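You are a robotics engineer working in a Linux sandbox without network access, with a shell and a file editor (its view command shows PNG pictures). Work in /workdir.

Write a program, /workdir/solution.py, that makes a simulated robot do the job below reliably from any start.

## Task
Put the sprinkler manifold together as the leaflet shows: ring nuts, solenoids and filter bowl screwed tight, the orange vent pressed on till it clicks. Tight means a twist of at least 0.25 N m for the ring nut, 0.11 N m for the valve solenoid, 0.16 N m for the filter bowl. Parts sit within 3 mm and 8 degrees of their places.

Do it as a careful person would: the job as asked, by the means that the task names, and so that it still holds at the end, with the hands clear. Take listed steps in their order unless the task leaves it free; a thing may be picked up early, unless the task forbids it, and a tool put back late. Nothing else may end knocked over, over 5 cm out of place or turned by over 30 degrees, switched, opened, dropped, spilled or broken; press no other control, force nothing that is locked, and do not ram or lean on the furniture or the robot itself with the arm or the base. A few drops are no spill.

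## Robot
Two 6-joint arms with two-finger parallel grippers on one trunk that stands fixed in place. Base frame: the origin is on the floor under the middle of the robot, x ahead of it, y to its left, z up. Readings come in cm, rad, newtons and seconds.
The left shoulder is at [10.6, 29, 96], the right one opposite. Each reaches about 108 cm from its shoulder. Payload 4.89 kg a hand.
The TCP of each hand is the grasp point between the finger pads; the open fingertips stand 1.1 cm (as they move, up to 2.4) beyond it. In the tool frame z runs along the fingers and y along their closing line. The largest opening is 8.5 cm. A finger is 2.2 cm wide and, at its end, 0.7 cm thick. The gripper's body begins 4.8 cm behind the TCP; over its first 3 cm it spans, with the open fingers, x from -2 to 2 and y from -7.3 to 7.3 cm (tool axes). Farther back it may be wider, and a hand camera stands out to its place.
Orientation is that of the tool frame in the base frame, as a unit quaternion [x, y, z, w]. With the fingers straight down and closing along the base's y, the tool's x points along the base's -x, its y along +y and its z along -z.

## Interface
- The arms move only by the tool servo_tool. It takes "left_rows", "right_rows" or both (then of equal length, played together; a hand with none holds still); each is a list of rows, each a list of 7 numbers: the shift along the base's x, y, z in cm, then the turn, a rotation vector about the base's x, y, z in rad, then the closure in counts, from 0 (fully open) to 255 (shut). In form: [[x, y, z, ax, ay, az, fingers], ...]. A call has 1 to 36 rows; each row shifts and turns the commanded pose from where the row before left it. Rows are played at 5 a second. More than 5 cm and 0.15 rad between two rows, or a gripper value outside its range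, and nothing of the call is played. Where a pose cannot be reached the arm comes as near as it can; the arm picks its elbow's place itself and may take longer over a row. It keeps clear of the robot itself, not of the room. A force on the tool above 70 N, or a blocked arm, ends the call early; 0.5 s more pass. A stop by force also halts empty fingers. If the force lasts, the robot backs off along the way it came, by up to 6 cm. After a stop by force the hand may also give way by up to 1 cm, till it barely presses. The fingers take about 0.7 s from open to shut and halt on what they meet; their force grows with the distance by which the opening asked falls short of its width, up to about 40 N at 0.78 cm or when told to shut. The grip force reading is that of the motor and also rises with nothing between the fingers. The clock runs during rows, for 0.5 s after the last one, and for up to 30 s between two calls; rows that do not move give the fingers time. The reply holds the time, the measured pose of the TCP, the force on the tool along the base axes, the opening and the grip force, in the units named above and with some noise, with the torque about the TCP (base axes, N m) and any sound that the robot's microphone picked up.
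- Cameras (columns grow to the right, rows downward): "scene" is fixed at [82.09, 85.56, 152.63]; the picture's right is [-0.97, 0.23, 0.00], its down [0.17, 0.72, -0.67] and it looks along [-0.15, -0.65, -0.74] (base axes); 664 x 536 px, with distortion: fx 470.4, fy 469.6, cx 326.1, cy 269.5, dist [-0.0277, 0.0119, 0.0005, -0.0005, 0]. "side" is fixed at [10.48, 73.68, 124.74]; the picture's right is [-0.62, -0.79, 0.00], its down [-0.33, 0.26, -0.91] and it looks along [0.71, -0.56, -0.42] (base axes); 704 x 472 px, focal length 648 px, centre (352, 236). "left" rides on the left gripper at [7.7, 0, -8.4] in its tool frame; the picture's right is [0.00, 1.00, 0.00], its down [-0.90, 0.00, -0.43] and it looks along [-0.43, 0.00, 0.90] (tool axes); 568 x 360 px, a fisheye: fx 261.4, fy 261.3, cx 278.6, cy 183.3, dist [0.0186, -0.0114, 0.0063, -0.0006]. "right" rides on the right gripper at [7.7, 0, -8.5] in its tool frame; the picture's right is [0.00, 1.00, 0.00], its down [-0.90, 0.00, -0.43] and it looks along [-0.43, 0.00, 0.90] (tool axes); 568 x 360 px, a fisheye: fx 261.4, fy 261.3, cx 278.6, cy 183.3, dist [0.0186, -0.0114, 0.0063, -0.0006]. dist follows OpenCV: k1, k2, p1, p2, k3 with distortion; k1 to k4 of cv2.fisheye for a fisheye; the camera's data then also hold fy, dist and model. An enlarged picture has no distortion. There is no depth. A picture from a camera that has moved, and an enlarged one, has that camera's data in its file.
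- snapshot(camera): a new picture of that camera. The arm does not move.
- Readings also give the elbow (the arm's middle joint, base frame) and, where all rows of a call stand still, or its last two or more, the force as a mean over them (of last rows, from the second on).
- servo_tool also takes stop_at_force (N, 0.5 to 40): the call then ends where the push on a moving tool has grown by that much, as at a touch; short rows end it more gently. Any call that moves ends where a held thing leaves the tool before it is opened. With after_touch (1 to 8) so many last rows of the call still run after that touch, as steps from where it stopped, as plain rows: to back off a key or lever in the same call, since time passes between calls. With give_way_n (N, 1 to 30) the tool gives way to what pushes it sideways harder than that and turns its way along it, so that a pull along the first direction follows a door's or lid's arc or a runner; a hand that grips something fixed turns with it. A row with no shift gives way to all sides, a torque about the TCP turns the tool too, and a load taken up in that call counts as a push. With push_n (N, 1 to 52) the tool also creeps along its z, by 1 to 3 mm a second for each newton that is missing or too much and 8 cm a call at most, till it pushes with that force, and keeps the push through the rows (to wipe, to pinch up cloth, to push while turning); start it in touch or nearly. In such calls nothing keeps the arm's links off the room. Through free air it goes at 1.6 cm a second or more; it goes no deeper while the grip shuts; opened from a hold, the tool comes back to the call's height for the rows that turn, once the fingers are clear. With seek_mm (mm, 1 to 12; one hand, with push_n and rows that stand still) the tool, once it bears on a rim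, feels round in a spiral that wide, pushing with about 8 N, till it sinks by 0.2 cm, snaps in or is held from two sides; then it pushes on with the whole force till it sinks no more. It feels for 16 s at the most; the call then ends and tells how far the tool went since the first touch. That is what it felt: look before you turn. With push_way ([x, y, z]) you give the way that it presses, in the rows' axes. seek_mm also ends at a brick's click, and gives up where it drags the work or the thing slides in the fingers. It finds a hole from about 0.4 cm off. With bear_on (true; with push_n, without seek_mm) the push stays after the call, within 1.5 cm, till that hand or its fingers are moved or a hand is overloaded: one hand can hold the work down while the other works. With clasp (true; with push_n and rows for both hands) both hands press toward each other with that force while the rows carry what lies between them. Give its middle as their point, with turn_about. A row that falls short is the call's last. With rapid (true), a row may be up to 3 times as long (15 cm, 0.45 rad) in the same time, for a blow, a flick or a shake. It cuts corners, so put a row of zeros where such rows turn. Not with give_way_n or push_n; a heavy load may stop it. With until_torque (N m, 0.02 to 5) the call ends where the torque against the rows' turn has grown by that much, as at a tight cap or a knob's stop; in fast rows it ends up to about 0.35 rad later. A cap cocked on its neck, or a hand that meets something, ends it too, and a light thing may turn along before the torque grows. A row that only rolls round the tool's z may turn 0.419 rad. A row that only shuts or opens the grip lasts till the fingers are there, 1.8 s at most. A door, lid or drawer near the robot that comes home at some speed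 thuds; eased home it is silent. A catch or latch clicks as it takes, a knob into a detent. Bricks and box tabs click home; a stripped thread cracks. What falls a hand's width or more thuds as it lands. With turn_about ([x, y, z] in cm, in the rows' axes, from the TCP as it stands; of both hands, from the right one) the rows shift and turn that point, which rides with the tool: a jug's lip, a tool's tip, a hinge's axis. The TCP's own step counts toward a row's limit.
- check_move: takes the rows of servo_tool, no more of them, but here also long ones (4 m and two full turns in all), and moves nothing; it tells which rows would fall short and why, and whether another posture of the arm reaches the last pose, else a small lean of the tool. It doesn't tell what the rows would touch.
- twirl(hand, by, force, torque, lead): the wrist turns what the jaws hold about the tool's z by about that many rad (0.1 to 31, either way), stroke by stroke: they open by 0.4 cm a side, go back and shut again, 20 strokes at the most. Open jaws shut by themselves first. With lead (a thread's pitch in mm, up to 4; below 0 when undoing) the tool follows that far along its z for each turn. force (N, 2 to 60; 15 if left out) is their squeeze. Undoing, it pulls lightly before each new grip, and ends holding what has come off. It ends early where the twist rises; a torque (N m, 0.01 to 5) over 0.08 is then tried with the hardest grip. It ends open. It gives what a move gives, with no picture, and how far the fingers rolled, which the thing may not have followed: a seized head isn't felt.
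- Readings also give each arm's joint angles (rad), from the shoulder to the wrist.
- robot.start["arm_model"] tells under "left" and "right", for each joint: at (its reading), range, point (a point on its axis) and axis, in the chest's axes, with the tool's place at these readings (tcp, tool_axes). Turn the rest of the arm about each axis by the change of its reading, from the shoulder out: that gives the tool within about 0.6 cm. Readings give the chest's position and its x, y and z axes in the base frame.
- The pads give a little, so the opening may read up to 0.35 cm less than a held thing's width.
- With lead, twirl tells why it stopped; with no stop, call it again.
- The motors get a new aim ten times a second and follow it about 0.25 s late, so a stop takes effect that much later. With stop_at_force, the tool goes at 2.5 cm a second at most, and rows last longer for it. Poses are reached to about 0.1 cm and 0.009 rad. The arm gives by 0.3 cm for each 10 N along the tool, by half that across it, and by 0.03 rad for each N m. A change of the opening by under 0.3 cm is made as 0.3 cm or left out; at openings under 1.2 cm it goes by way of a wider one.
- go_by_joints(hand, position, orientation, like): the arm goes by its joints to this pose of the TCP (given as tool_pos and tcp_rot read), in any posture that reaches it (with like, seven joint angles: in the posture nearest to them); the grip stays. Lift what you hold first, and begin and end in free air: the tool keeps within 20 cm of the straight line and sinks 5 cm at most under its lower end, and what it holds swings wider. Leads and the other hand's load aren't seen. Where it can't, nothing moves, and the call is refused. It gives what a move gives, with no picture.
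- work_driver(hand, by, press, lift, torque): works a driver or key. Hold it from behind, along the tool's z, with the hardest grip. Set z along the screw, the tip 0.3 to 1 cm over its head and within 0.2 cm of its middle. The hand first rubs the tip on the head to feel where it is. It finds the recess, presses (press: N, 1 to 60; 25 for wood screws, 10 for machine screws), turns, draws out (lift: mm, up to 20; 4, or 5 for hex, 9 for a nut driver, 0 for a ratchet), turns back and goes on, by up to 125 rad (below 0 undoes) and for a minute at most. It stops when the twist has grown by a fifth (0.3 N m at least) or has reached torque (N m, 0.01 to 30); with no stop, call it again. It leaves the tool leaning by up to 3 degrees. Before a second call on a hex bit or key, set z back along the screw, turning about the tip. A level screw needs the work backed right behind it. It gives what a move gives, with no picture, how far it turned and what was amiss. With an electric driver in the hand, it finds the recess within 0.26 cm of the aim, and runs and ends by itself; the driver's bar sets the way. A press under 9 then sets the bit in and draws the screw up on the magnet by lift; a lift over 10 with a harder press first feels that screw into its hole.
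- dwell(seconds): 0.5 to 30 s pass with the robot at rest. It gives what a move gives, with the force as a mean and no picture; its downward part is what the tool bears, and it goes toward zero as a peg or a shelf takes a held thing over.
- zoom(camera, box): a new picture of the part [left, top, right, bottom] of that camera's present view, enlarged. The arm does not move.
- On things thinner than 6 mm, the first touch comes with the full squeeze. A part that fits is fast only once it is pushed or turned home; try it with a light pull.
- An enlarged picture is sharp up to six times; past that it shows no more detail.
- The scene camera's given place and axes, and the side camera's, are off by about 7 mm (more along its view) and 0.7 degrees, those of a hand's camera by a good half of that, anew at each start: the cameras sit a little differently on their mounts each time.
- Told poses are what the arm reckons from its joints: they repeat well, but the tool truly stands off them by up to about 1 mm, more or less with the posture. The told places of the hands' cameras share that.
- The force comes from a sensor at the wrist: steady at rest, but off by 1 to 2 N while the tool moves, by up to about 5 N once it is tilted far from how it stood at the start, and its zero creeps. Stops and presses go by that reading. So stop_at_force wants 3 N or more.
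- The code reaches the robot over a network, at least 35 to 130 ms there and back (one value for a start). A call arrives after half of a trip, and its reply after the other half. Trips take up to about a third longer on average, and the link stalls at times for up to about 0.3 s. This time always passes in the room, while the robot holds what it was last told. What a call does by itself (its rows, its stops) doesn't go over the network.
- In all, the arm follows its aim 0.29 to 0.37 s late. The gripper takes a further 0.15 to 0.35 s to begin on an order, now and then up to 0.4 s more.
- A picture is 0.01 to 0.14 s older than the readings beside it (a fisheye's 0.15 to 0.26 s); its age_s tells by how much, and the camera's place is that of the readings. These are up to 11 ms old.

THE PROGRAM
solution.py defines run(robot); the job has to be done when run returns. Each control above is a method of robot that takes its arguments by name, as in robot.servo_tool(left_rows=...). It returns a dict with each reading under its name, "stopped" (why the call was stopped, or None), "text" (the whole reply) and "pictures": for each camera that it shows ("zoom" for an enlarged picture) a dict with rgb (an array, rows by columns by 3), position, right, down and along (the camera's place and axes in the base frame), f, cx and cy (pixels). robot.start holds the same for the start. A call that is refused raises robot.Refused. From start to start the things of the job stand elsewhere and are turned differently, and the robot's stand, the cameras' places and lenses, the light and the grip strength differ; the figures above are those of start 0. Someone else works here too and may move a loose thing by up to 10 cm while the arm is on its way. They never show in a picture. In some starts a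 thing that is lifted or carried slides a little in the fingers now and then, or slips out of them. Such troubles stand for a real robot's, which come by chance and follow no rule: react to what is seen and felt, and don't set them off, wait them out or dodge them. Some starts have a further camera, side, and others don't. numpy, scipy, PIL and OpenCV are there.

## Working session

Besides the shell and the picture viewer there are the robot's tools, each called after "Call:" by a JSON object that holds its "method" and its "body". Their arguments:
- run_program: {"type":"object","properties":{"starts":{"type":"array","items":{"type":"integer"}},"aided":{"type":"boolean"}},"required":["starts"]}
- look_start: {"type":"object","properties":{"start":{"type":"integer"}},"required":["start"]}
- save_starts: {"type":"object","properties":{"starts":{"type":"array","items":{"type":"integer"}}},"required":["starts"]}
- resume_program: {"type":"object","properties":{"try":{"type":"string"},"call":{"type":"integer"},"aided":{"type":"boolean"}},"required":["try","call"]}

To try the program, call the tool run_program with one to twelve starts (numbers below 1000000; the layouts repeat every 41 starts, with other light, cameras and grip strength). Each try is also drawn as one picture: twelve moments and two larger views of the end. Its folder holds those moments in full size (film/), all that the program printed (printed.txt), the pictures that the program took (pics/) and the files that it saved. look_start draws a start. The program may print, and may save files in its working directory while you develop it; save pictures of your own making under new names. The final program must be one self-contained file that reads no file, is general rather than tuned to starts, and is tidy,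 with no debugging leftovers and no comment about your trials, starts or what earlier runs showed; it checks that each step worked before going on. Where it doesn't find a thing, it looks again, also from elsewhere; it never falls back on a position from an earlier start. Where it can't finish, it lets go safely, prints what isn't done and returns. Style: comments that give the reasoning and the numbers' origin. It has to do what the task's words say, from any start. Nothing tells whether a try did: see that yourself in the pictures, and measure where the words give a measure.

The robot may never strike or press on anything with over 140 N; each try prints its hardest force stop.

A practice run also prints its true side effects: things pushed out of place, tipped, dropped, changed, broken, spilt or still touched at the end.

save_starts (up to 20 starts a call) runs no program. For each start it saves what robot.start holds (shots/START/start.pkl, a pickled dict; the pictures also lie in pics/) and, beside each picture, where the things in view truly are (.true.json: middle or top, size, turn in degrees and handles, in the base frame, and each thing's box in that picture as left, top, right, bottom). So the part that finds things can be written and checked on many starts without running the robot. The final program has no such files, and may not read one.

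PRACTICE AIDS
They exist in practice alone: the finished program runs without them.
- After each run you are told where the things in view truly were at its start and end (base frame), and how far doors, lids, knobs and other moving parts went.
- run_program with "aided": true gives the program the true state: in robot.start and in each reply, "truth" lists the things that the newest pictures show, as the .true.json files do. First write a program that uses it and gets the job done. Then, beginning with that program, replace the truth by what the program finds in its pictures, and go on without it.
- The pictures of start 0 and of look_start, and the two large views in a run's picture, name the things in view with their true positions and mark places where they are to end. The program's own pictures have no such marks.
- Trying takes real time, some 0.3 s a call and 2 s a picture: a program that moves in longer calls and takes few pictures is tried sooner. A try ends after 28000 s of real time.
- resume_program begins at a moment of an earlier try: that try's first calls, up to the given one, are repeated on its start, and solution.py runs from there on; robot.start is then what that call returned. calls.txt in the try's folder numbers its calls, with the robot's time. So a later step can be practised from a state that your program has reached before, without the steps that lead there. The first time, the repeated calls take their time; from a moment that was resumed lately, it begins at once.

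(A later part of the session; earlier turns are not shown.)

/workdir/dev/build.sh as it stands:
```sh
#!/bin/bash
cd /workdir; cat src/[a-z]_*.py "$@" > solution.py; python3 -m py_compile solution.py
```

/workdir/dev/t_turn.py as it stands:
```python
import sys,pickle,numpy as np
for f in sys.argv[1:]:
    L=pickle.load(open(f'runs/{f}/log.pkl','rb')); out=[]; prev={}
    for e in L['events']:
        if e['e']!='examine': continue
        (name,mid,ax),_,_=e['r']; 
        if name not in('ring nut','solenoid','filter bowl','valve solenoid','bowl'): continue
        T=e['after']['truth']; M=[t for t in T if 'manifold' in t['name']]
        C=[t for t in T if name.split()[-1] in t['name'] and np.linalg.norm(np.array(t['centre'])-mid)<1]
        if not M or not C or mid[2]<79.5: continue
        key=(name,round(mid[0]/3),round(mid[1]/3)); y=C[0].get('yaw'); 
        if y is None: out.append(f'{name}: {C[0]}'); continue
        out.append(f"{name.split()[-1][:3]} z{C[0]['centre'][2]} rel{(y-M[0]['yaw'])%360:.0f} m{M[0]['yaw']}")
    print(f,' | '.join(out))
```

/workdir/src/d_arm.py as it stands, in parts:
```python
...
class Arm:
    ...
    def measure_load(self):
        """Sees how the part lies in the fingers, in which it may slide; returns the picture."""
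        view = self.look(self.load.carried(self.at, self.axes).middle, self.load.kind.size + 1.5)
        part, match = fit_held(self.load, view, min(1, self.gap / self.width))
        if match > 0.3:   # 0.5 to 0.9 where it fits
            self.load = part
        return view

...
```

Call:
{"method": "resume_program", "body": {"try": "033_start180", "call": 500, "aided": true}}

```text
start 180: the program ran to its end; ended at 1399 s after 137 calls; force stops 0; side effects: none; picture: runs/034_start180/film.png
truly, at the start (base frame, cm): sprinkler manifold middle [82.9, 19.0, 77.5], turned -24.0 degrees; valve diaphragm middle [71.2, 38.0, 76.2], turned -34.0 degrees; bonnet spring middle [68.8, 53.2, 74.8], turned -88.0 degrees; valve bonnet middle [77.8, 49.8, 76.6], turned -104.0 degrees; valve diaphragm middle [92.0, 37.1, 76.2], turned 158.0 degrees; bonnet spring middle [98.5, 45.5, 75.1], turned -90.0 degrees; valve bonnet middle [89.6, 59.3, 76.0], turned 134.0 degrees; filter screen middle [72.6, 43.6, 78.1], turned 9.0 degrees; ring nut middle [76.8, -1.0, 76.1], turned 127.0 degrees; valve solenoid middle [83.6, -10.8, 76.5], turned -149.0 degrees; ring nut middle [70.0, -15.6, 75.8], turned -159.0 degrees; valve solenoid middle [86.9, -24.2, 75.3], turned -82.0 degrees; filter bowl middle [100.5, -16.7, 76.0], turned -132.0 degrees; air vent middle [93.4, 0.3, 76.8], turned 156.0 degrees; parts board middle [83.0, 46.5, 75.0], turned -90.0 degrees
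truly, at the end (base frame, cm): sprinkler manifold middle [82.6, 18.8, 77.5], turned -27.0 degrees; valve diaphragm middle [81.5, 16.6, 80.1], turned -129.0 degrees; bonnet spring middle [89.6, 12.7, 80.6], turned -124.0 degrees; valve bonnet middle [81.5, 16.6, 80.9], turned -136.0 degrees; valve diaphragm middle [89.5, 12.6, 80.1], turned 143.0 degrees; bonnet spring middle [81.6, 16.6, 80.6], turned 89.0 degrees; valve bonnet middle [89.6, 12.7, 80.9], turned 85.0 degrees; filter screen middle [72.6, 43.6, 78.1], turned 9.0 degrees; ring nut middle [89.5, 12.7, 80.1], turned -149.0 degrees; valve solenoid middle [83.6, -10.8, 76.5], turned -142.0 degrees; ring nut middle [81.5, 16.7, 80.1], turned 158.0 degrees; valve solenoid middle [86.9, -24.2, 75.3], turned -82.0 degrees; filter bowl middle [100.5, -16.7, 76.0], turned -132.0 degrees; air vent middle [94.1, -1.6, 76.8], turned 133.0 degrees
fitted 8
```

```bash
cd /workdir; cut -c1-220 runs/034_start180/log.txt | head -70
```

```text
  1074 c1 ===== ring nut
  1074 c1 search
  1099 c18   man q0.62 d [ 0.01  0.04 -0.02] -0.18 [0.07 0.12 3.44] pic3
  1099 c18 parts ven(94,-2) bow(101,-17) scr(72,44) sol(87,-24) sol(83,-11) nut(93,4)
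  1124 c24   man q0.64 d [-0.03 -0.06  0.01] 0.18 [0.1  0.18 3.42] pic7
  1124 c24 examine ring nut left NONE [86.19 12.17 80.64] tilt 86 e0.26 c-0.25 err (array([ 4.59, -4.53,  0.54]), 0) seat [-3.34 -0.45  0.46] pic7
  1137 c32 examine ring nut left OK [93.43  3.35 74.85] tilt 179 e0.58 c0.30 err (array([-0.17, -0.15, -0.05]), 180)  pic10
  1137 c32 pick left stage hand tilt 14 held [-0.08  0.    1.74] lean -165 w5.8
  1145 c35   pre e0.76 c0.69 d [ 0.    0.06 -0.08] err (array([-0.17, -0.15, -0.05]), 180) gap 6.93 pic13
  1154 c39   load e1.07 d [-0.09 -0.01  0.01] turned 0.1 tilt 179 err(tool) (array([-0.  , -0.15,  0.08]), 180) gap 5.81 pic14
  1154 c39 set_down
  1175 c44   ~ servo {'stop_at_force': 4} the force on the tool changed by as much as was asked; the c [] [65.35  5.05 77.21] F [-1.5  1.1  0.1] Mz 0.06 gap 5.81
  1175 c44   lowered [67.03  4.93 76.88] low 0.02 rest 5.8 tilt 90
  1194 c55 examine ring nut left OK [66.81  4.37 76.78] tilt 90 e0.56 c0.82 err (array([-0.09, -0.13, -0.02]), 90)  pic15
  1194 c55 pick left stage hand tilt 47 held [0.76 0.   1.66] lean -45 w5.8
  1203 c59   pre e0.87 c0.81 d [ 0.04  0.01 -0.05] err (array([-0.09, -0.13, -0.02]), 90) gap 6.93 pic18
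  1211 c63   load e1.18 d [-0.01 -0.02 -0.01] turned 0.5 tilt 90 err(tool) (array([-0.05, -0.15,  0.18]), 90) gap 5.81 pic19
  1211 c63 set_down
  1220 c66   load e1.06 d [ 0.01 -0.02 -0.01] turned 0.7 tilt 1 err(tool) (array([-0.16, -0.17,  0.23]), 0) gap 5.77 pic20
  1225 c68   ~ servo {'stop_at_force': 4} the force on the tool changed by as much as was asked; the c [] [72.41  8.02 76.52] F [-0.9 -0.4  0.1] Mz 0.12 gap 5.77
  1225 c68   lowered [72.99  8.01 74.81] low -0.09 rest 5.8 tilt 0
  1240 c79 examine ring nut left OK [72.58  7.92 74.85] tilt 0 e0.78 c0.78 err (array([-0.12, -0.18, -0.05]), 0)  pic21
  1240 c79 pick left SEAT hand tilt 0 held [0.   0.   1.75] lean 0 w5.8
  1247 c83   pre e0.88 c0.75 d [ 0.03  0.   -0.02] err (array([-0.12, -0.18, -0.05]), 0) gap 6.93 pic24
  1256 c87   load e1.19 d [ 0.   -0.01 -0.  ] turned 0.1 tilt 0 err(tool) (array([-0.  , -0.12,  0.02]), 0) gap 5.77 pic25
  1262 c90   load e1.22 d [ 0.  0. -0.] turned 0.0 tilt 0 err(tool) (array([ 0.04, -0.17,  0.04]), 0) gap 5.77 pic26
  1262 c91   man q0.62 d [-0.02  0.03 -0.02] -0.10 [0.12 0.15 3.44] pic26
  1272 c93   ~ servo {'stop_at_force': 4} the force on the tool changed by as much as was asked; the c [] [89.59 12.7  82.32] F [ 0.9 -0.4 -2.8] Mz -0.01 gap 5.77
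  1272 c93   lowered [89.51 12.6  80.62] low 5.72 rest 5.8 tilt 0
  1284 c102   man q0.66 d [-0.01 -0.04 -0.  ] -0.02 [0.13 0.19 3.44] pic28
  1284 c102 examine ring nut left OK [89.5  12.59 80.68] tilt 0 e0.82 c0.74 err (array([-0.1 , -0.11, -0.02]), 0) seat [ 0.01 -0.    0.53] pic28
  1284 c102 screw {'cocked': False}
  1292 c105   pre e0.88 c0.70 d [-0.03  0.02 -0.02] err (array([-0.1 , -0.11, -0.02]), 0) gap 6.93 pic31
  1350 c109   ~ twirl {'by': 15, 'force': 15, 'torque': 0.2, 'lead': 3} the twist at the wrist rose to the torque asked for ['fingers rolled: 11.764', 'strokes: 6'] [89.52 12.67 81.51] F [ 0.9 -0.2 -1.8] Mz 0.0 gap 7.1
  1383 c129   twists 0.01* 0.26 0.37 0.26 0.33 0.23 0.13 0.40
  1391 c136   man q0.67 d [-0.04 -0.04  0.01] -0.20 [0.17 0.12 3.44] pic32
  1391 c136 examine ring nut left OK [89.43 12.53 80.09] tilt 0 e0.80 c0.64 err (array([-0.07, -0.17, -0.01]), 0) seat [-0.    0.   -0.08] pic32
  1399 c137 end; cpu 46 MB 298 1 2 fitted 8
```

```bash
cd /workdir; dev/build.sh dev/h_log.py
```

```text
(no output)
```

Call:
{"method": "run_program", "body": {"starts": [206,207,209,210,211,213,215,218], "aided": true}}

```text
start 206: the program ran to its end; ended at 1866 s after 841 calls; force stops 0; side effects: none; picture: runs/035_start206/film.png
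truly, at the start (base frame, cm): sprinkler manifold middle [81.2, 21.6, 77.5], turned -165.0 degrees; valve diaphragm middle [84.1, 40.3, 76.2], turned 72.0 degrees; bonnet spring middle [70.6, 59.0, 75.1], turned -35.0 degrees; valve bonnet middle [76.7, 42.2, 76.6], turned -15.0 degrees; valve diaphragm middle [96.6, 41.8, 75.7], turned 56.0 degrees; bonnet spring middle [89.7, 36.3, 76.3], turned 93.0 degrees; valve bonnet middle [86.6, 56.6, 76.6], turned -14.0 degrees; filter screen middle [89.9, 48.9, 78.1], turned -8.0 degrees; ring nut middle [77.5, -1.5, 76.1], turned 65.0 degrees; valve solenoid middle [80.6, -18.1, 76.5], turned -147.0 degrees; ring nut middle [71.9, -11.9, 76.1], turned -26.0 degrees; valve solenoid middle [83.9, -9.8, 76.5], turned 58.0 degrees; filter bowl middle [91.7, -15.5, 77.2], turned 154.0 degrees; air vent middle [94.6, -6.8, 76.8], turned -146.0 degrees; parts board middle [82.6, -9.2, 75.0], turned -97.0 degrees; parts board middle [83.3, 46.1, 75.0], turned -89.0 degrees
truly, at the end (base frame, cm): sprinkler manifold middle [81.0, 21.6, 77.5], turned -165.0 degrees; valve diaphragm middle [71.8, 21.7, 80.1], turned 48.0 degrees; bonnet spring middle [71.8, 21.7, 80.6], turned -140.0 degrees; valve bonnet middle [80.4, 23.9, 80.9], turned -31.0 degrees; valve diaphragm middle [80.4, 23.9, 80.1], turned 79.0 degrees; bonnet spring middle [80.4, 23.9, 80.6], turned 93.0 degrees; valve bonnet middle [71.7, 21.6, 80.9], turned 15.0 degrees; filter screen middle [89.1, 26.2, 81.9], turned -23.0 degrees; ring nut middle [71.7, 21.7, 80.1], turned 68.0 degrees; valve solenoid middle [82.1, 17.5, 81.4], turned -163.0 degrees; ring nut middle [80.4, 23.9, 80.1], turned 1.0 degrees; valve solenoid middle [73.4, 15.3, 81.4], turned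 67.0 degrees; filter bowl middle [89.1, 26.2, 82.4], turned -88.0 degrees; air vent middle [90.8, 19.8, 80.6], turned -175.0 degrees
fitted 13

start 207: the program ran to its end; ended at 1857 s after 823 calls; force stops 0; side effects: none; picture: runs/035_start207/film.png
truly, at the start (base frame, cm): sprinkler manifold middle [78.3, 19.1, 77.5], turned -18.0 degrees; valve diaphragm middle [76.8, 39.3, 76.2], turned -90.0 degrees; bonnet spring middle [81.2, 49.9, 76.3], turned 162.0 degrees; valve bonnet middle [72.8, 51.9, 76.6], turned -135.0 degrees; valve diaphragm middle [90.0, 35.9, 76.2], turned 101.0 degrees; bonnet spring middle [94.9, 41.0, 76.3], turned 179.0 degrees; valve bonnet middle [94.7, 59.2, 76.0], turned 170.0 degrees; filter screen middle [82.8, 56.7, 78.1], turned -180.0 degrees; ring nut middle [74.7, 1.3, 75.8], turned -28.0 degrees; valve solenoid middle [76.6, -6.2, 76.5], turned -64.0 degrees; ring nut middle [74.9, -21.7, 75.8], turned 81.0 degrees; valve solenoid middle [86.4, 5.3, 75.3], turned -118.0 degrees; filter bowl middle [95.4, -14.6, 77.2], turned 96.0 degrees; air vent middle [92.7, -7.0, 76.8], turned 44.0 degrees; parts board middle [83.0, 46.5, 75.0], turned -90.0 degrees
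truly, at the end (base frame, cm): sprinkler manifold middle [78.3, 19.1, 77.5], turned -18.0 degrees; valve diaphragm middle [77.6, 16.9, 80.1], turned -120.0 degrees; bonnet spring middle [86.2, 14.1, 80.6], turned 102.0 degrees; valve bonnet middle [77.6, 16.8, 80.9], turned -164.0 degrees; valve diaphragm middle [86.2, 14.1, 80.1], turned 33.0 degrees; bonnet spring middle [77.6, 16.9, 80.6], turned 149.0 degrees; valve bonnet middle [86.1, 14.1, 80.9], turned -2.0 degrees; filter screen middle [69.0, 19.6, 81.9], turned 150.0 degrees; ring nut middle [86.1, 14.1, 80.1], turned -40.0 degrees; valve solenoid middle [79.6, 23.1, 81.4], turned 95.0 degrees; ring nut middle [77.6, 16.8, 80.1], turned 107.0 degrees; valve solenoid middle [88.2, 20.3, 81.4], turned 23.0 degrees; filter bowl middle [69.0, 19.6, 82.4], turned -137.0 degrees; air vent middle [71.0, 25.9, 80.6], turned 134.0 degrees
fitted 13

start 209: the program ran to its end; ended at 1705 s after 705 calls; force stops 0; side effects: none; picture: runs/035_start209/film.png
truly, at the start (base frame, cm): sprinkler manifold middle [77.8, 14.0, 77.5], turned -76.0 degrees; valve diaphragm middle [85.3, 34.2, 76.2], turned -173.0 degrees; bonnet spring middle [74.2, 43.3, 76.3], turned 77.0 degrees; valve bonnet middle [74.4, 54.9, 75.4], turned -126.0 degrees; valve diaphragm middle [98.0, 41.4, 75.0], turned 101.0 degrees; bonnet spring middle [100.2, 36.5, 75.1], turned 155.0 degrees; valve bonnet middle [84.2, 54.3, 76.0], turned -103.0 degrees; filter screen middle [78.5, 37.8, 78.1], turned -122.0 degrees; ring nut middle [77.8, -8.9, 76.1], turned -82.0 degrees; valve solenoid middle [84.7, -4.8, 76.5], turned 69.0 degrees; ring nut middle [70.9, -25.6, 75.7], turned 126.0 degrees; valve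 solenoid middle [78.6, -15.4, 76.5], turned 24.0 degrees; filter bowl middle [96.0, -19.9, 76.6], turned 35.0 degrees; air vent middle [100.0, -12.1, 75.6], turned -175.0 degrees; parts board middle [83.0, 41.5, 75.0], turned -90.0 degrees; parts board middle [82.7, -15.6, 75.0], turned -94.0 degrees
truly, at the end (base frame, cm): sprinkler manifold middle [77.5, 14.0, 77.5], turned -78.0 degrees; valve diaphragm middle [75.2, 13.6, 80.1], turned 169.0 degrees; bonnet spring middle [75.2, 13.5, 80.6], turned 74.0 degrees; valve bonnet middle [75.1, 13.6, 80.9], turned 142.0 degrees; valve diaphragm middle [77.0, 4.7, 80.1], turned 69.0 degrees; bonnet spring middle [77.0, 4.6, 80.6], turned 135.0 degrees; valve bonnet middle [77.0, 4.8, 80.9], turned -165.0 degrees; filter screen middle [73.4, 22.4, 81.9], turned -136.0 degrees; ring nut middle [77.0, 4.7, 80.1], turned -73.0 degrees; valve solenoid middle [83.5, 6.1, 81.4], turned 91.0 degrees; ring nut middle [75.2, 13.6, 80.1], turned 167.0 degrees; valve solenoid middle [81.7, 14.9, 81.4], turned 93.0 degrees; filter bowl middle [73.4, 22.4, 82.4], turned 53.0 degrees; air vent middle [79.9, 23.7, 80.6], turned -129.0 degrees
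fitted 13

start 210: the program ran to its end; ended at 1808 s after 772 calls; force stops 0; side effects: none; picture: runs/035_start210/film.png
truly, at the start (base frame, cm): sprinkler manifold middle [81.5, 18.1, 77.5], turned -88.0 degrees; valve diaphragm middle [71.6, 37.8, 76.2], turned 89.0 degrees; bonnet spring middle [78.7, 44.0, 76.3], turned 109.0 degrees; valve bonnet middle [88.1, 51.1, 76.6], turned 137.0 degrees; valve diaphragm middle [91.3, 42.4, 76.2], turned -176.0 degrees; bonnet spring middle [97.2, 43.6, 75.1], turned 152.0 degrees; valve bonnet middle [88.0, 59.4, 76.0], turned -109.0 degrees; filter screen middle [81.3, 61.2, 76.9], turned -131.0 degrees; ring nut middle [80.0, -2.1, 76.1], turned -173.0 degrees; valve solenoid middle [86.0, -3.2, 76.5], turned 35.0 degrees; ring nut middle [80.1, -20.6, 76.1], turned 28.0 degrees; valve solenoid middle [69.6, -17.1, 75.3], turned -177.0 degrees; filter bowl middle [100.4, -17.7, 76.6], turned 25.0 degrees; air vent middle [93.5, -10.3, 76.8], turned -108.0 degrees; parts board middle [85.7, -11.7, 75.0], turned -87.0 degrees; parts board middle [82.2, 46.5, 75.0], turned -88.0 degrees
truly, at the end (base frame, cm): sprinkler manifold middle [81.4, 18.3, 77.5], turned -88.0 degrees; valve diaphragm middle [79.1, 18.2, 80.1], turned 59.0 degrees; bonnet spring middle [79.0, 18.2, 80.6], turned 79.0 degrees; valve bonnet middle [79.3, 9.2, 80.9], turned 102.0 degrees; valve diaphragm middle [79.3, 9.3, 80.1], turned 154.0 degrees; bonnet spring middle [79.4, 9.3, 80.6], turned 121.0 degrees; valve bonnet middle [79.1, 18.2, 80.9], turned -145.0 degrees; filter screen middle [78.8, 27.2, 81.9], turned -161.0 degrees; ring nut middle [79.3, 9.2, 80.1], turned 166.0 degrees; valve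 solenoid middle [85.9, 9.4, 81.4], turned -62.0 degrees; ring nut middle [79.0, 18.2, 80.1], turned 1.0 degrees; valve solenoid middle [85.6, 18.4, 81.4], turned 90.0 degrees; filter bowl middle [78.7, 27.2, 82.4], turned -124.0 degrees; air vent middle [85.3, 27.4, 80.6], turned -79.0 degrees
fitted 13

start 211: the program ran to its end; ended at 1611 s after 673 calls; force stops 0; side effects: none; picture: runs/035_start211/film.png
truly, at the start (base frame, cm): sprinkler manifold middle [81.3, 18.4, 77.5], turned -87.0 degrees; valve diaphragm middle [80.3, 40.8, 76.2], turned -115.0 degrees; bonnet spring middle [81.7, 51.6, 76.3], turned -101.0 degrees; valve bonnet middle [82.3, 61.5, 75.4], turned -87.0 degrees; valve diaphragm middle [95.3, 33.8, 75.6], turned -156.0 degrees; bonnet spring middle [100.8, 42.2, 75.1], turned 139.0 degrees; valve bonnet middle [89.8, 58.7, 76.1], turned -75.0 degrees; filter screen middle [78.9, 47.2, 78.1], turned 33.0 degrees; ring nut middle [69.8, -2.7, 75.8], turned 47.0 degrees; valve solenoid middle [85.3, -10.0, 76.5], turned -157.0 degrees; ring nut middle [71.2, -16.6, 76.1], turned -56.0 degrees; valve solenoid middle [82.2, -3.3, 76.5], turned 173.0 degrees; filter bowl middle [100.6, -16.8, 76.0], turned -122.0 degrees; air vent middle [88.6, -5.4, 76.8], turned -177.0 degrees; parts board middle [83.0, 46.5, 75.0], turned -90.0 degrees; parts board middle [82.7, -11.4, 75.0], turned -91.0 degrees
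truly, at the end (base frame, cm): sprinkler manifold middle [80.8, 18.4, 77.5], turned -90.0 degrees; valve diaphragm middle [78.3, 18.4, 80.1], turned 153.0 degrees; bonnet spring middle [78.4, 9.4, 80.6], turned -164.0 degrees; valve bonnet middle [78.3, 18.3, 80.9], turned -134.0 degrees; valve diaphragm middle [78.4, 9.3, 80.1], turned -159.0 degrees; bonnet spring middle [78.4, 18.4, 80.6], turned 108.0 degrees; valve bonnet middle [78.4, 9.3, 80.9], turned -124.0 degrees; filter screen middle [78.4, 27.3, 81.9], turned 18.0 degrees; ring nut middle [78.4, 9.4, 80.1], turned 50.0 degrees; valve solenoid middle [85.0, 9.4, 81.4], turned -144.0 degrees; ring nut middle [78.4, 18.4, 80.1], turned -53.0 degrees; valve solenoid middle [85.0, 18.4, 81.4], turned -145.0 degrees; filter bowl middle [78.3, 27.4, 82.4], turned -21.0 degrees; air vent middle [84.9, 27.4, 80.6], turned -156.0 degrees
fitted 13

start 213: the program ran to its end; ended at 1698 s after 740 calls; force stops 0; side effects: none; picture: runs/035_start213/film.png
truly, at the start (base frame, cm): sprinkler manifold middle [79.8, 17.5, 77.5], turned 166.0 degrees; valve diaphragm middle [74.4, 37.0, 76.2], turned 167.0 degrees; bonnet spring middle [75.3, 52.2, 76.3], turned -162.0 degrees; valve bonnet middle [94.7, 60.4, 75.4], turned 19.0 degrees; valve diaphragm middle [94.0, 34.7, 75.8], turned -9.0 degrees; bonnet spring middle [89.3, 38.6, 76.3], turned 47.0 degrees; valve bonnet middle [82.7, 53.5, 76.6], turned 135.0 degrees; filter screen middle [77.7, 63.9, 75.1], turned 52.0 degrees; ring nut middle [86.6, 1.0, 76.1], turned -73.0 degrees; valve solenoid middle [85.7, -6.5, 76.5], turned 78.0 degrees; ring nut middle [71.8, -12.6, 76.1], turned 91.0 degrees; valve solenoid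 middle [87.2, -18.7, 76.5], turned -114.0 degrees; filter bowl middle [100.6, -14.3, 76.0], turned 163.0 degrees; air vent middle [95.6, -2.6, 75.5], turned 69.0 degrees; parts board middle [82.3, -9.4, 75.0], turned -86.0 degrees; parts board middle [83.0, 46.5, 75.0], turned -90.0 degrees
truly, at the end (base frame, cm): sprinkler manifold middle [79.5, 17.6, 77.5], turned 165.0 degrees; valve diaphragm middle [80.2, 19.9, 80.1], turned 167.0 degrees; bonnet spring middle [71.5, 22.2, 80.6], turned -178.0 degrees; valve bonnet middle [71.5, 22.2, 80.9], turned -26.0 degrees; valve diaphragm middle [71.5, 22.2, 80.1], turned -9.0 degrees; bonnet spring middle [80.1, 19.9, 80.6], turned 46.0 degrees; valve bonnet middle [80.2, 19.9, 80.9], turned 118.0 degrees; filter screen middle [88.9, 17.7, 81.9], turned 42.0 degrees; ring nut middle [71.4, 22.2, 80.1], turned -113.0 degrees; valve solenoid middle [78.5, 13.5, 81.4], turned -151.0 degrees; ring nut middle [80.2, 19.9, 80.1], turned 112.0 degrees; valve solenoid middle [69.8, 15.8, 81.4], turned -176.0 degrees; filter bowl middle [88.9, 17.6, 82.4], turned -25.0 degrees; air vent middle [87.2, 11.2, 80.6], turned 66.0 degrees
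fitted 13

start 215: the program ran to its end; ended at 1674 s after 712 calls; force stops 0; side effects: none; picture: runs/035_start215/film.png
truly, at the start (base frame, cm): sprinkler manifold middle [80.6, 19.8, 77.5], turned -30.0 degrees; valve diaphragm middle [70.0, 45.9, 75.8], turned 85.0 degrees; bonnet spring middle [80.7, 43.2, 76.3], turned 88.0 degrees; valve bonnet middle [77.4, 58.6, 76.2], turned 73.0 degrees; valve diaphragm middle [93.6, 39.8, 76.2], turned -98.0 degrees; bonnet spring middle [98.8, 44.6, 75.1], turned -166.0 degrees; valve bonnet middle [92.0, 58.8, 76.1], turned 82.0 degrees; filter screen middle [85.3, 55.3, 78.1], turned -49.0 degrees; ring nut middle [75.8, -5.5, 76.1], turned -88.0 degrees; valve solenoid middle [75.4, 3.0, 75.3], turned 122.0 degrees; ring nut middle [78.5, -15.5, 76.1], turned -88.0 degrees; valve solenoid middle [84.3, -13.3, 76.6], turned 88.0 degrees; filter bowl middle [94.9, -18.0, 77.0], turned 96.0 degrees; air vent middle [91.2, -0.9, 76.8], turned 107.0 degrees; parts board middle [83.4, -10.9, 75.0], turned -88.0 degrees; parts board middle [83.0, 46.5, 75.0], turned -90.0 degrees
truly, at the end (base frame, cm): sprinkler manifold middle [80.5, 19.9, 77.5], turned -31.0 degrees; valve diaphragm middle [79.2, 17.9, 80.1], turned 52.0 degrees; bonnet spring middle [86.9, 13.0, 80.6], turned 117.0 degrees; valve bonnet middle [79.3, 17.9, 80.9], turned 15.0 degrees; valve diaphragm middle [86.9, 13.1, 80.1], turned -111.0 degrees; bonnet spring middle [79.2, 17.8, 80.6], turned 163.0 degrees; valve bonnet middle [86.9, 13.1, 80.9], turned 34.0 degrees; filter screen middle [71.6, 22.6, 81.9], turned -64.0 degrees; ring nut middle [79.2, 17.8, 80.1], turned -112.0 degrees; valve solenoid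 middle [90.3, 18.8, 81.4], turned 56.0 degrees; ring nut middle [86.9, 13.1, 80.1], turned -61.0 degrees; valve solenoid middle [82.7, 23.5, 81.4], turned -164.0 degrees; filter bowl middle [71.5, 22.5, 82.4], turned -18.0 degrees; air vent middle [75.0, 28.2, 80.6], turned 30.0 degrees
fitted 13

start 218: the program ran to its end; ended at 1838 s after 784 calls; force stops 0; side effects: none; picture: runs/035_start218/film.png
truly, at the start (base frame, cm): sprinkler manifold middle [81.8, 14.5, 77.5], turned -169.0 degrees; valve diaphragm middle [71.2, 38.0, 76.2], turned -69.0 degrees; bonnet spring middle [87.1, 52.6, 76.3], turned -152.0 degrees; valve bonnet middle [76.5, 48.7, 76.6], turned -115.0 degrees; valve diaphragm middle [96.3, 35.5, 75.6], turned 176.0 degrees; bonnet spring middle [98.3, 41.9, 75.1], turned 9.0 degrees; valve bonnet middle [81.6, 60.8, 75.4], turned 94.0 degrees; filter screen middle [78.3, 42.6, 78.1], turned 168.0 degrees; ring nut middle [71.6, -6.1, 76.1], turned -79.0 degrees; valve solenoid middle [79.8, -11.0, 76.5], turned -97.0 degrees; ring nut middle [74.9, -20.0, 76.1], turned -43.0 degrees; valve solenoid middle [84.9, -15.5, 76.5], turned 49.0 degrees; filter bowl middle [101.1, -15.7, 76.0], turned -20.0 degrees; air vent middle [99.3, -9.4, 75.6], turned -6.0 degrees; parts board middle [83.0, 45.4, 75.0], turned -92.0 degrees; parts board middle [79.9, -10.2, 75.0], turned -79.0 degrees
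truly, at the end (base frame, cm): sprinkler manifold middle [79.4, 14.7, 77.5], turned -168.0 degrees; valve diaphragm middle [78.9, 17.0, 80.1], turned -99.0 degrees; bonnet spring middle [70.2, 15.0, 80.6], turned 179.0 degrees; valve bonnet middle [70.1, 15.0, 80.9], turned 140.0 degrees; valve diaphragm middle [70.1, 15.0, 80.1], turned 163.0 degrees; bonnet spring middle [78.9, 16.9, 80.6], turned -5.0 degrees; valve bonnet middle [78.8, 17.0, 80.9], turned 49.0 degrees; filter screen middle [87.6, 18.9, 81.9], turned 154.0 degrees; ring nut middle [78.9, 17.0, 80.1], turned -71.0 degrees; valve solenoid middle [80.3, 10.5, 81.4], turned 165.0 degrees; ring nut middle [70.1, 15.1, 80.1], turned -23.0 degrees; valve solenoid middle [71.5, 8.6, 81.4], turned 103.0 degrees; filter bowl middle [87.6, 18.9, 82.4], turned -7.0 degrees; air vent middle [89.1, 12.5, 80.6], turned -51.0 degrees
fitted 13
```

```bash
cd /workdir; cat dev/sb.sh; dev/sb.sh 035 2>&1 | cut -c1-200 | head -50; cd dev; python3 t_turn.py $(ls -d ../runs/035_* | xargs -n1 basename) 2>&1 | cut -c1-220 | tail -12
```

```text
#!/bin/bash
for d in /workdir/runs/$1_start*; do echo "== ${d##*start} $(tail -1 $d/log.txt)"; grep -E "SETBACK|Traceback|ROUGH|make_room|draw_nearer|cocked': True|seek_mm|KEPT|thud" $d/log.txt | sed -e 's/  */ /g' | cut -c1-130; done
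== 206   1866 c841 end; cpu 222 MB 353 1 2 fitted 13
 118 c52 !!!!! SETBACK the diaphragm is not where it was
 1166 c525 !!!!! SETBACK the part slipped out of the fingers
 1358 c622 ~ servo {'push_n': 6, 'seek_mm': 3} it sank and bears again, or is held from two sides; the comm ['the left tool went s
 1816 c816 ~ servo {'push_n': 6, 'seek_mm': 3} it sank and bears again, or is held from two sides; the comm ['the left tool went s
== 207   1857 c823 end; cpu 233 MB 362 1 2 fitted 13
 185 c87 !!!!! SETBACK the part slipped out of the fingers
 493 c249 !!!!! SETBACK the part slipped out of the fingers
== 209   1705 c705 end; cpu 170 MB 354 1 2 fitted 13
 317 c147 ~ servo {'push_n': 6, 'seek_mm': 3} it sank and bears again, or is held from two sides; the comm ['the left tool went si
 449 c209 ~ servo {'push_n': 6, 'seek_mm': 3} it sank and bears again, or is held from two sides; the comm ['the left tool went si
== 210   1808 c772 end; cpu 211 MB 352 1 2 fitted 13
 358 c171 !!!!! SETBACK the part slipped out of the fingers
== 211   1610 c673 end; cpu 162 MB 354 1 2 fitted 13
== 213   1698 c740 end; cpu 172 MB 354 1 2 fitted 13
 1647 c715 ~ servo {'push_n': 6, 'seek_mm': 3} None ['the left tool went since the first touch: [-0.22, -0.05, 0.0]'] [87.13 11.34
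== 215   1674 c712 end; cpu 196 MB 353 1 2 fitted 13
 277 c136 !!!!! SETBACK the spring is not where it was
 408 c199 ~ servo {'push_n': 6, 'seek_mm': 3} it sank and bears again, or is held from two sides; the comm ['the left tool went si
 534 c260 ~ servo {'push_n': 6, 'seek_mm': 3} it sank and bears again, or is held from two sides; the comm ['the left tool went si
 1627 c689 ~ servo {'push_n': 6, 'seek_mm': 3} it sank and bears again, or is held from two sides; the comm ['the left tool went s
== 218   1838 c784 end; cpu 197 MB 353 1 2 fitted 13
 118 c48 draw_nearer
Traceback (most recent call last):
  File "/workdir/dev/t_turn.py", line 3, in <module>
    L=pickle.load(open(f'runs/{f}/log.pkl','rb')); out=[]; prev={}
                  ~~~~^^^^^^^^^^^^^^^^^^^^^^^^^^
FileNotFoundError: [Errno 2] No such file or directory: 'runs/035_start206/log.pkl'
```

```bash
cd /workdir; cat dev/t_turn.py; python3 dev/t_turn.py $(ls -d runs/035_* | xargs -n1 basename) 2>&1 | cut -c1-260 | tail -12; grep -h "twists" runs/035_*/log.txt | cut -c14-120
```

```text
import sys,pickle,numpy as np
for f in sys.argv[1:]:
    L=pickle.load(open(f'runs/{f}/log.pkl','rb')); out=[]; prev={}
    for e in L['events']:
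        if e['e']!='examine': continue
        (name,mid,ax),_,_=e['r']; 
        if name not in('ring nut','solenoid','filter bowl','valve solenoid','bowl'): continue
        T=e['after']['truth']; M=[t for t in T if 'manifold' in t['name']]
        C=[t for t in T if name.split()[-1] in t['name'] and np.linalg.norm(np.array(t['centre'])-mid)<1]
        if not M or not C or mid[2]<79.5: continue
        key=(name,round(mid[0]/3),round(mid[1]/3)); y=C[0].get('yaw'); 
        if y is None: out.append(f'{name}: {C[0]}'); continue
        out.append(f"{name.split()[-1][:3]} z{C[0]['centre'][2]} rel{(y-M[0]['yaw'])%360:.0f} m{M[0]['yaw']}")
    print(f,' | '.join(out))
035_start206 nut z80.7 rel173 m-165.0 | nut z80.1 rel166 m-165.0 | nut z80.7 rel245 m-165.0 | nut z80.1 rel232 m-165.0 | sol z81.8 rel359 m-165.0 | sol z81.4 rel2 m-165.0 | sol z81.8 rel226 m-165.0 | sol z81.4 rel232 m-165.0 | bow z83.0 rel69 m-165.0 | bow z82
035_start207 nut z80.7 rel135 m-18.0 | nut z80.1 rel125 m-18.0 | nut z80.7 rel346 m-18.0 | nut z80.1 rel337 m-18.0 | sol z81.8 rel108 m-18.0 | sol z81.4 rel113 m-18.0 | sol z81.8 rel41 m-18.0 | sol z81.4 rel41 m-18.0 | bow z83.0 rel236 m-18.0 | bow z82.4 rel24
035_start209 nut z80.7 rel257 m-76.0 | nut z80.1 rel245 m-78.0 | nut z80.7 rel12 m-78.0 | nut z80.1 rel5 m-78.0 | sol z81.8 rel168 m-78.0 | sol z81.4 rel171 m-78.0 | sol z81.8 rel169 m-78.0 | sol z81.4 rel169 m-78.0 | bow z83.0 rel123 m-78.0 | bow z82.4 rel131
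035_start210 nut z80.7 rel132 m-88.0 | nut z80.1 rel89 m-88.0 | nut z80.7 rel304 m-88.0 | nut z80.1 rel255 m-89.0 | sol z81.8 rel178 m-88.0 | sol z81.4 rel178 m-88.0 | sol z81.8 rel26 m-88.0 | sol z81.4 rel26 m-88.0 | bow z83.0 rel320 m-88.0 | bow z82.4 rel324
035_start211 nut z80.7 rel47 m-88.0 | nut z80.1 rel37 m-90.0 | nut z80.7 rel150 m-90.0 | nut z80.1 rel140 m-90.0 | sol z81.8 rel297 m-90.0 | sol z81.4 rel305 m-90.0 | sol z81.8 rel300 m-90.0 | sol z81.4 rel306 m-90.0 | bow z83.0 rel59 m-90.0 | bow z82.4 rel69 
035_start213 nut z80.7 rel315 m166.0 | nut z80.1 rel306 m166.0 | nut z80.7 rel90 m166.0 | nut z80.1 rel81 m166.0 | sol z81.8 rel44 m166.0 | sol z81.4 rel44 m166.0 | sol z81.8 rel14 m166.0 | sol z81.4 rel18 m166.0 | bow z83.0 rel163 m166.0 | bow z82.4 rel170 m1
035_start215 nut z80.7 rel317 m-30.0 | nut z80.1 rel280 m-31.0 | nut z80.7 rel338 m-31.0 | nut z80.1 rel330 m-31.0 | sol z81.8 rel227 m-31.0 | sol z81.4 rel227 m-31.0 | sol z81.8 rel96 m-31.0 | sol z81.4 rel87 m-31.0 | bow z83.0 rel6 m-31.0 | bow z82.4 rel13 m
035_start218 nut z80.7 rel105 m-168.0 | nut z80.1 rel97 m-168.0 | nut z80.7 rel154 m-168.0 | nut z80.1 rel145 m-168.0 | sol z81.8 rel333 m-168.0 | sol z81.4 rel333 m-168.0 | sol z81.8 rel265 m-168.0 | sol z81.4 rel271 m-168.0 | bow z83.0 rel156 m-168.0 | bow z
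 twists 0.03* 0.33 0.49
 twists 0.02* 0.16 0.03 0.84
 twists 0.02* 0.16 0.18 0.18 0.20 0.21 0.21 0.22
 twists 0.04* 0.21 0.21 0.24
 twists 0.03* 0.29 0.30
 twists 0.00* 0.55
 twists -0.03* 0.62
 twists 0.00* 0.15 0.16 0.17 0.18 0.21
 twists 0.02* 0.18 0.16 0.19 0.19 0.19 0.17 0.27
 twists 0.00* 0.23 0.22 0.23 0.26
 twists 0.01* 0.54
 twists 0.04* 0.29 0.45
 twists 0.02* 0.17 0.18 0.20 0.21 0.22
 twists 0.01* 0.17 0.19 0.20 0.20 0.19 0.20 0.27
 twists 0.01* 0.25 0.26 0.29
 twists -0.00* 0.37 0.32 0.31 0.30 0.12 0.06 0.32 0.55
 twists 0.01* 0.46
 twists 0.01* 0.17 0.19 0.18 0.18 0.20 0.20 0.24
 twists 0.03* 0.14 0.17 0.18 0.19 0.19 0.21 0.21 0.49
 twists -0.01* 0.30
 twists 0.01* 0.20 0.24 0.68
 twists 0.02* 0.39 0.45
 twists 0.01* 0.15 0.18 0.20
 twists 0.00* 0.16 0.18 0.19 0.20
 twists -0.01* 0.25
 twists 0.02* 0.23 0.36 0.39 0.34 0.35 0.31 0.32 0.27 0.16 0.13 0.27 0.51
 twists 0.03* 0.14 0.08 0.54
 twists 0.02* 0.17 0.17 0.19 0.20 0.21 0.21 0.21 0.20 0.30
 twists 0.02* 0.19 0.19 0.20 0.21 0.22
 twists 0.02* 0.25 0.26 0.26 0.29
 twists -0.01* 0.22 0.46
 twists 0.01* 0.45
 twists 0.00* 0.14 0.15 0.17 0.18 0.19 0.19 0.19 0.48
 twists -0.01* 0.18 0.18 0.20
 twists 0.01* 0.22 0.25 0.27
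 twists 0.02* 0.52
 twists 0.00* 0.18 0.20 0.54
 twists 0.01* 0.14 0.17 0.20 0.20 0.20 0.19 0.28
 twists -0.01* 0.16 0.18 0.19
 twists 0.00* 0.27
```

```bash
cd /workdir; sed -i 's/# 0.5 to 0.9 where it fits/# 0.5 to 1.2 where it fits/' src/d_arm.py; dev/build.sh; python3 -m pyflakes solution.py 2>&1 | head; grep -n "print(\|open(\|truth\|import " solution.py; grep -n "#" solution.py | grep -iE "start|run|trial|tries|earlier|test" | cut -c1-170; wc -l solution.py; md5sum solution.py; cp solution.py solution_v1_0035.py
```

```text
python3.13: No module named pyflakes
11:import contextlib
12:import functools
13:import itertools
14:from dataclasses import dataclass
16:import cv2
17:import numpy as np
18:from scipy.spatial.transform import Rotation
2024:                print(f"{kind.name}: {setback}")
2036:                print(setback)
2049:                print(setback)
2057:    print("The manifold is put together." if done else f"Not fitted: {', '.join(undone)}.")
1018:APPROACH = 4.0   # the last stretch to a grasp, and the first away from it, runs along the fingers
2057 solution.py
921374f48b338abefa417cf99087b93e  solution.py
```

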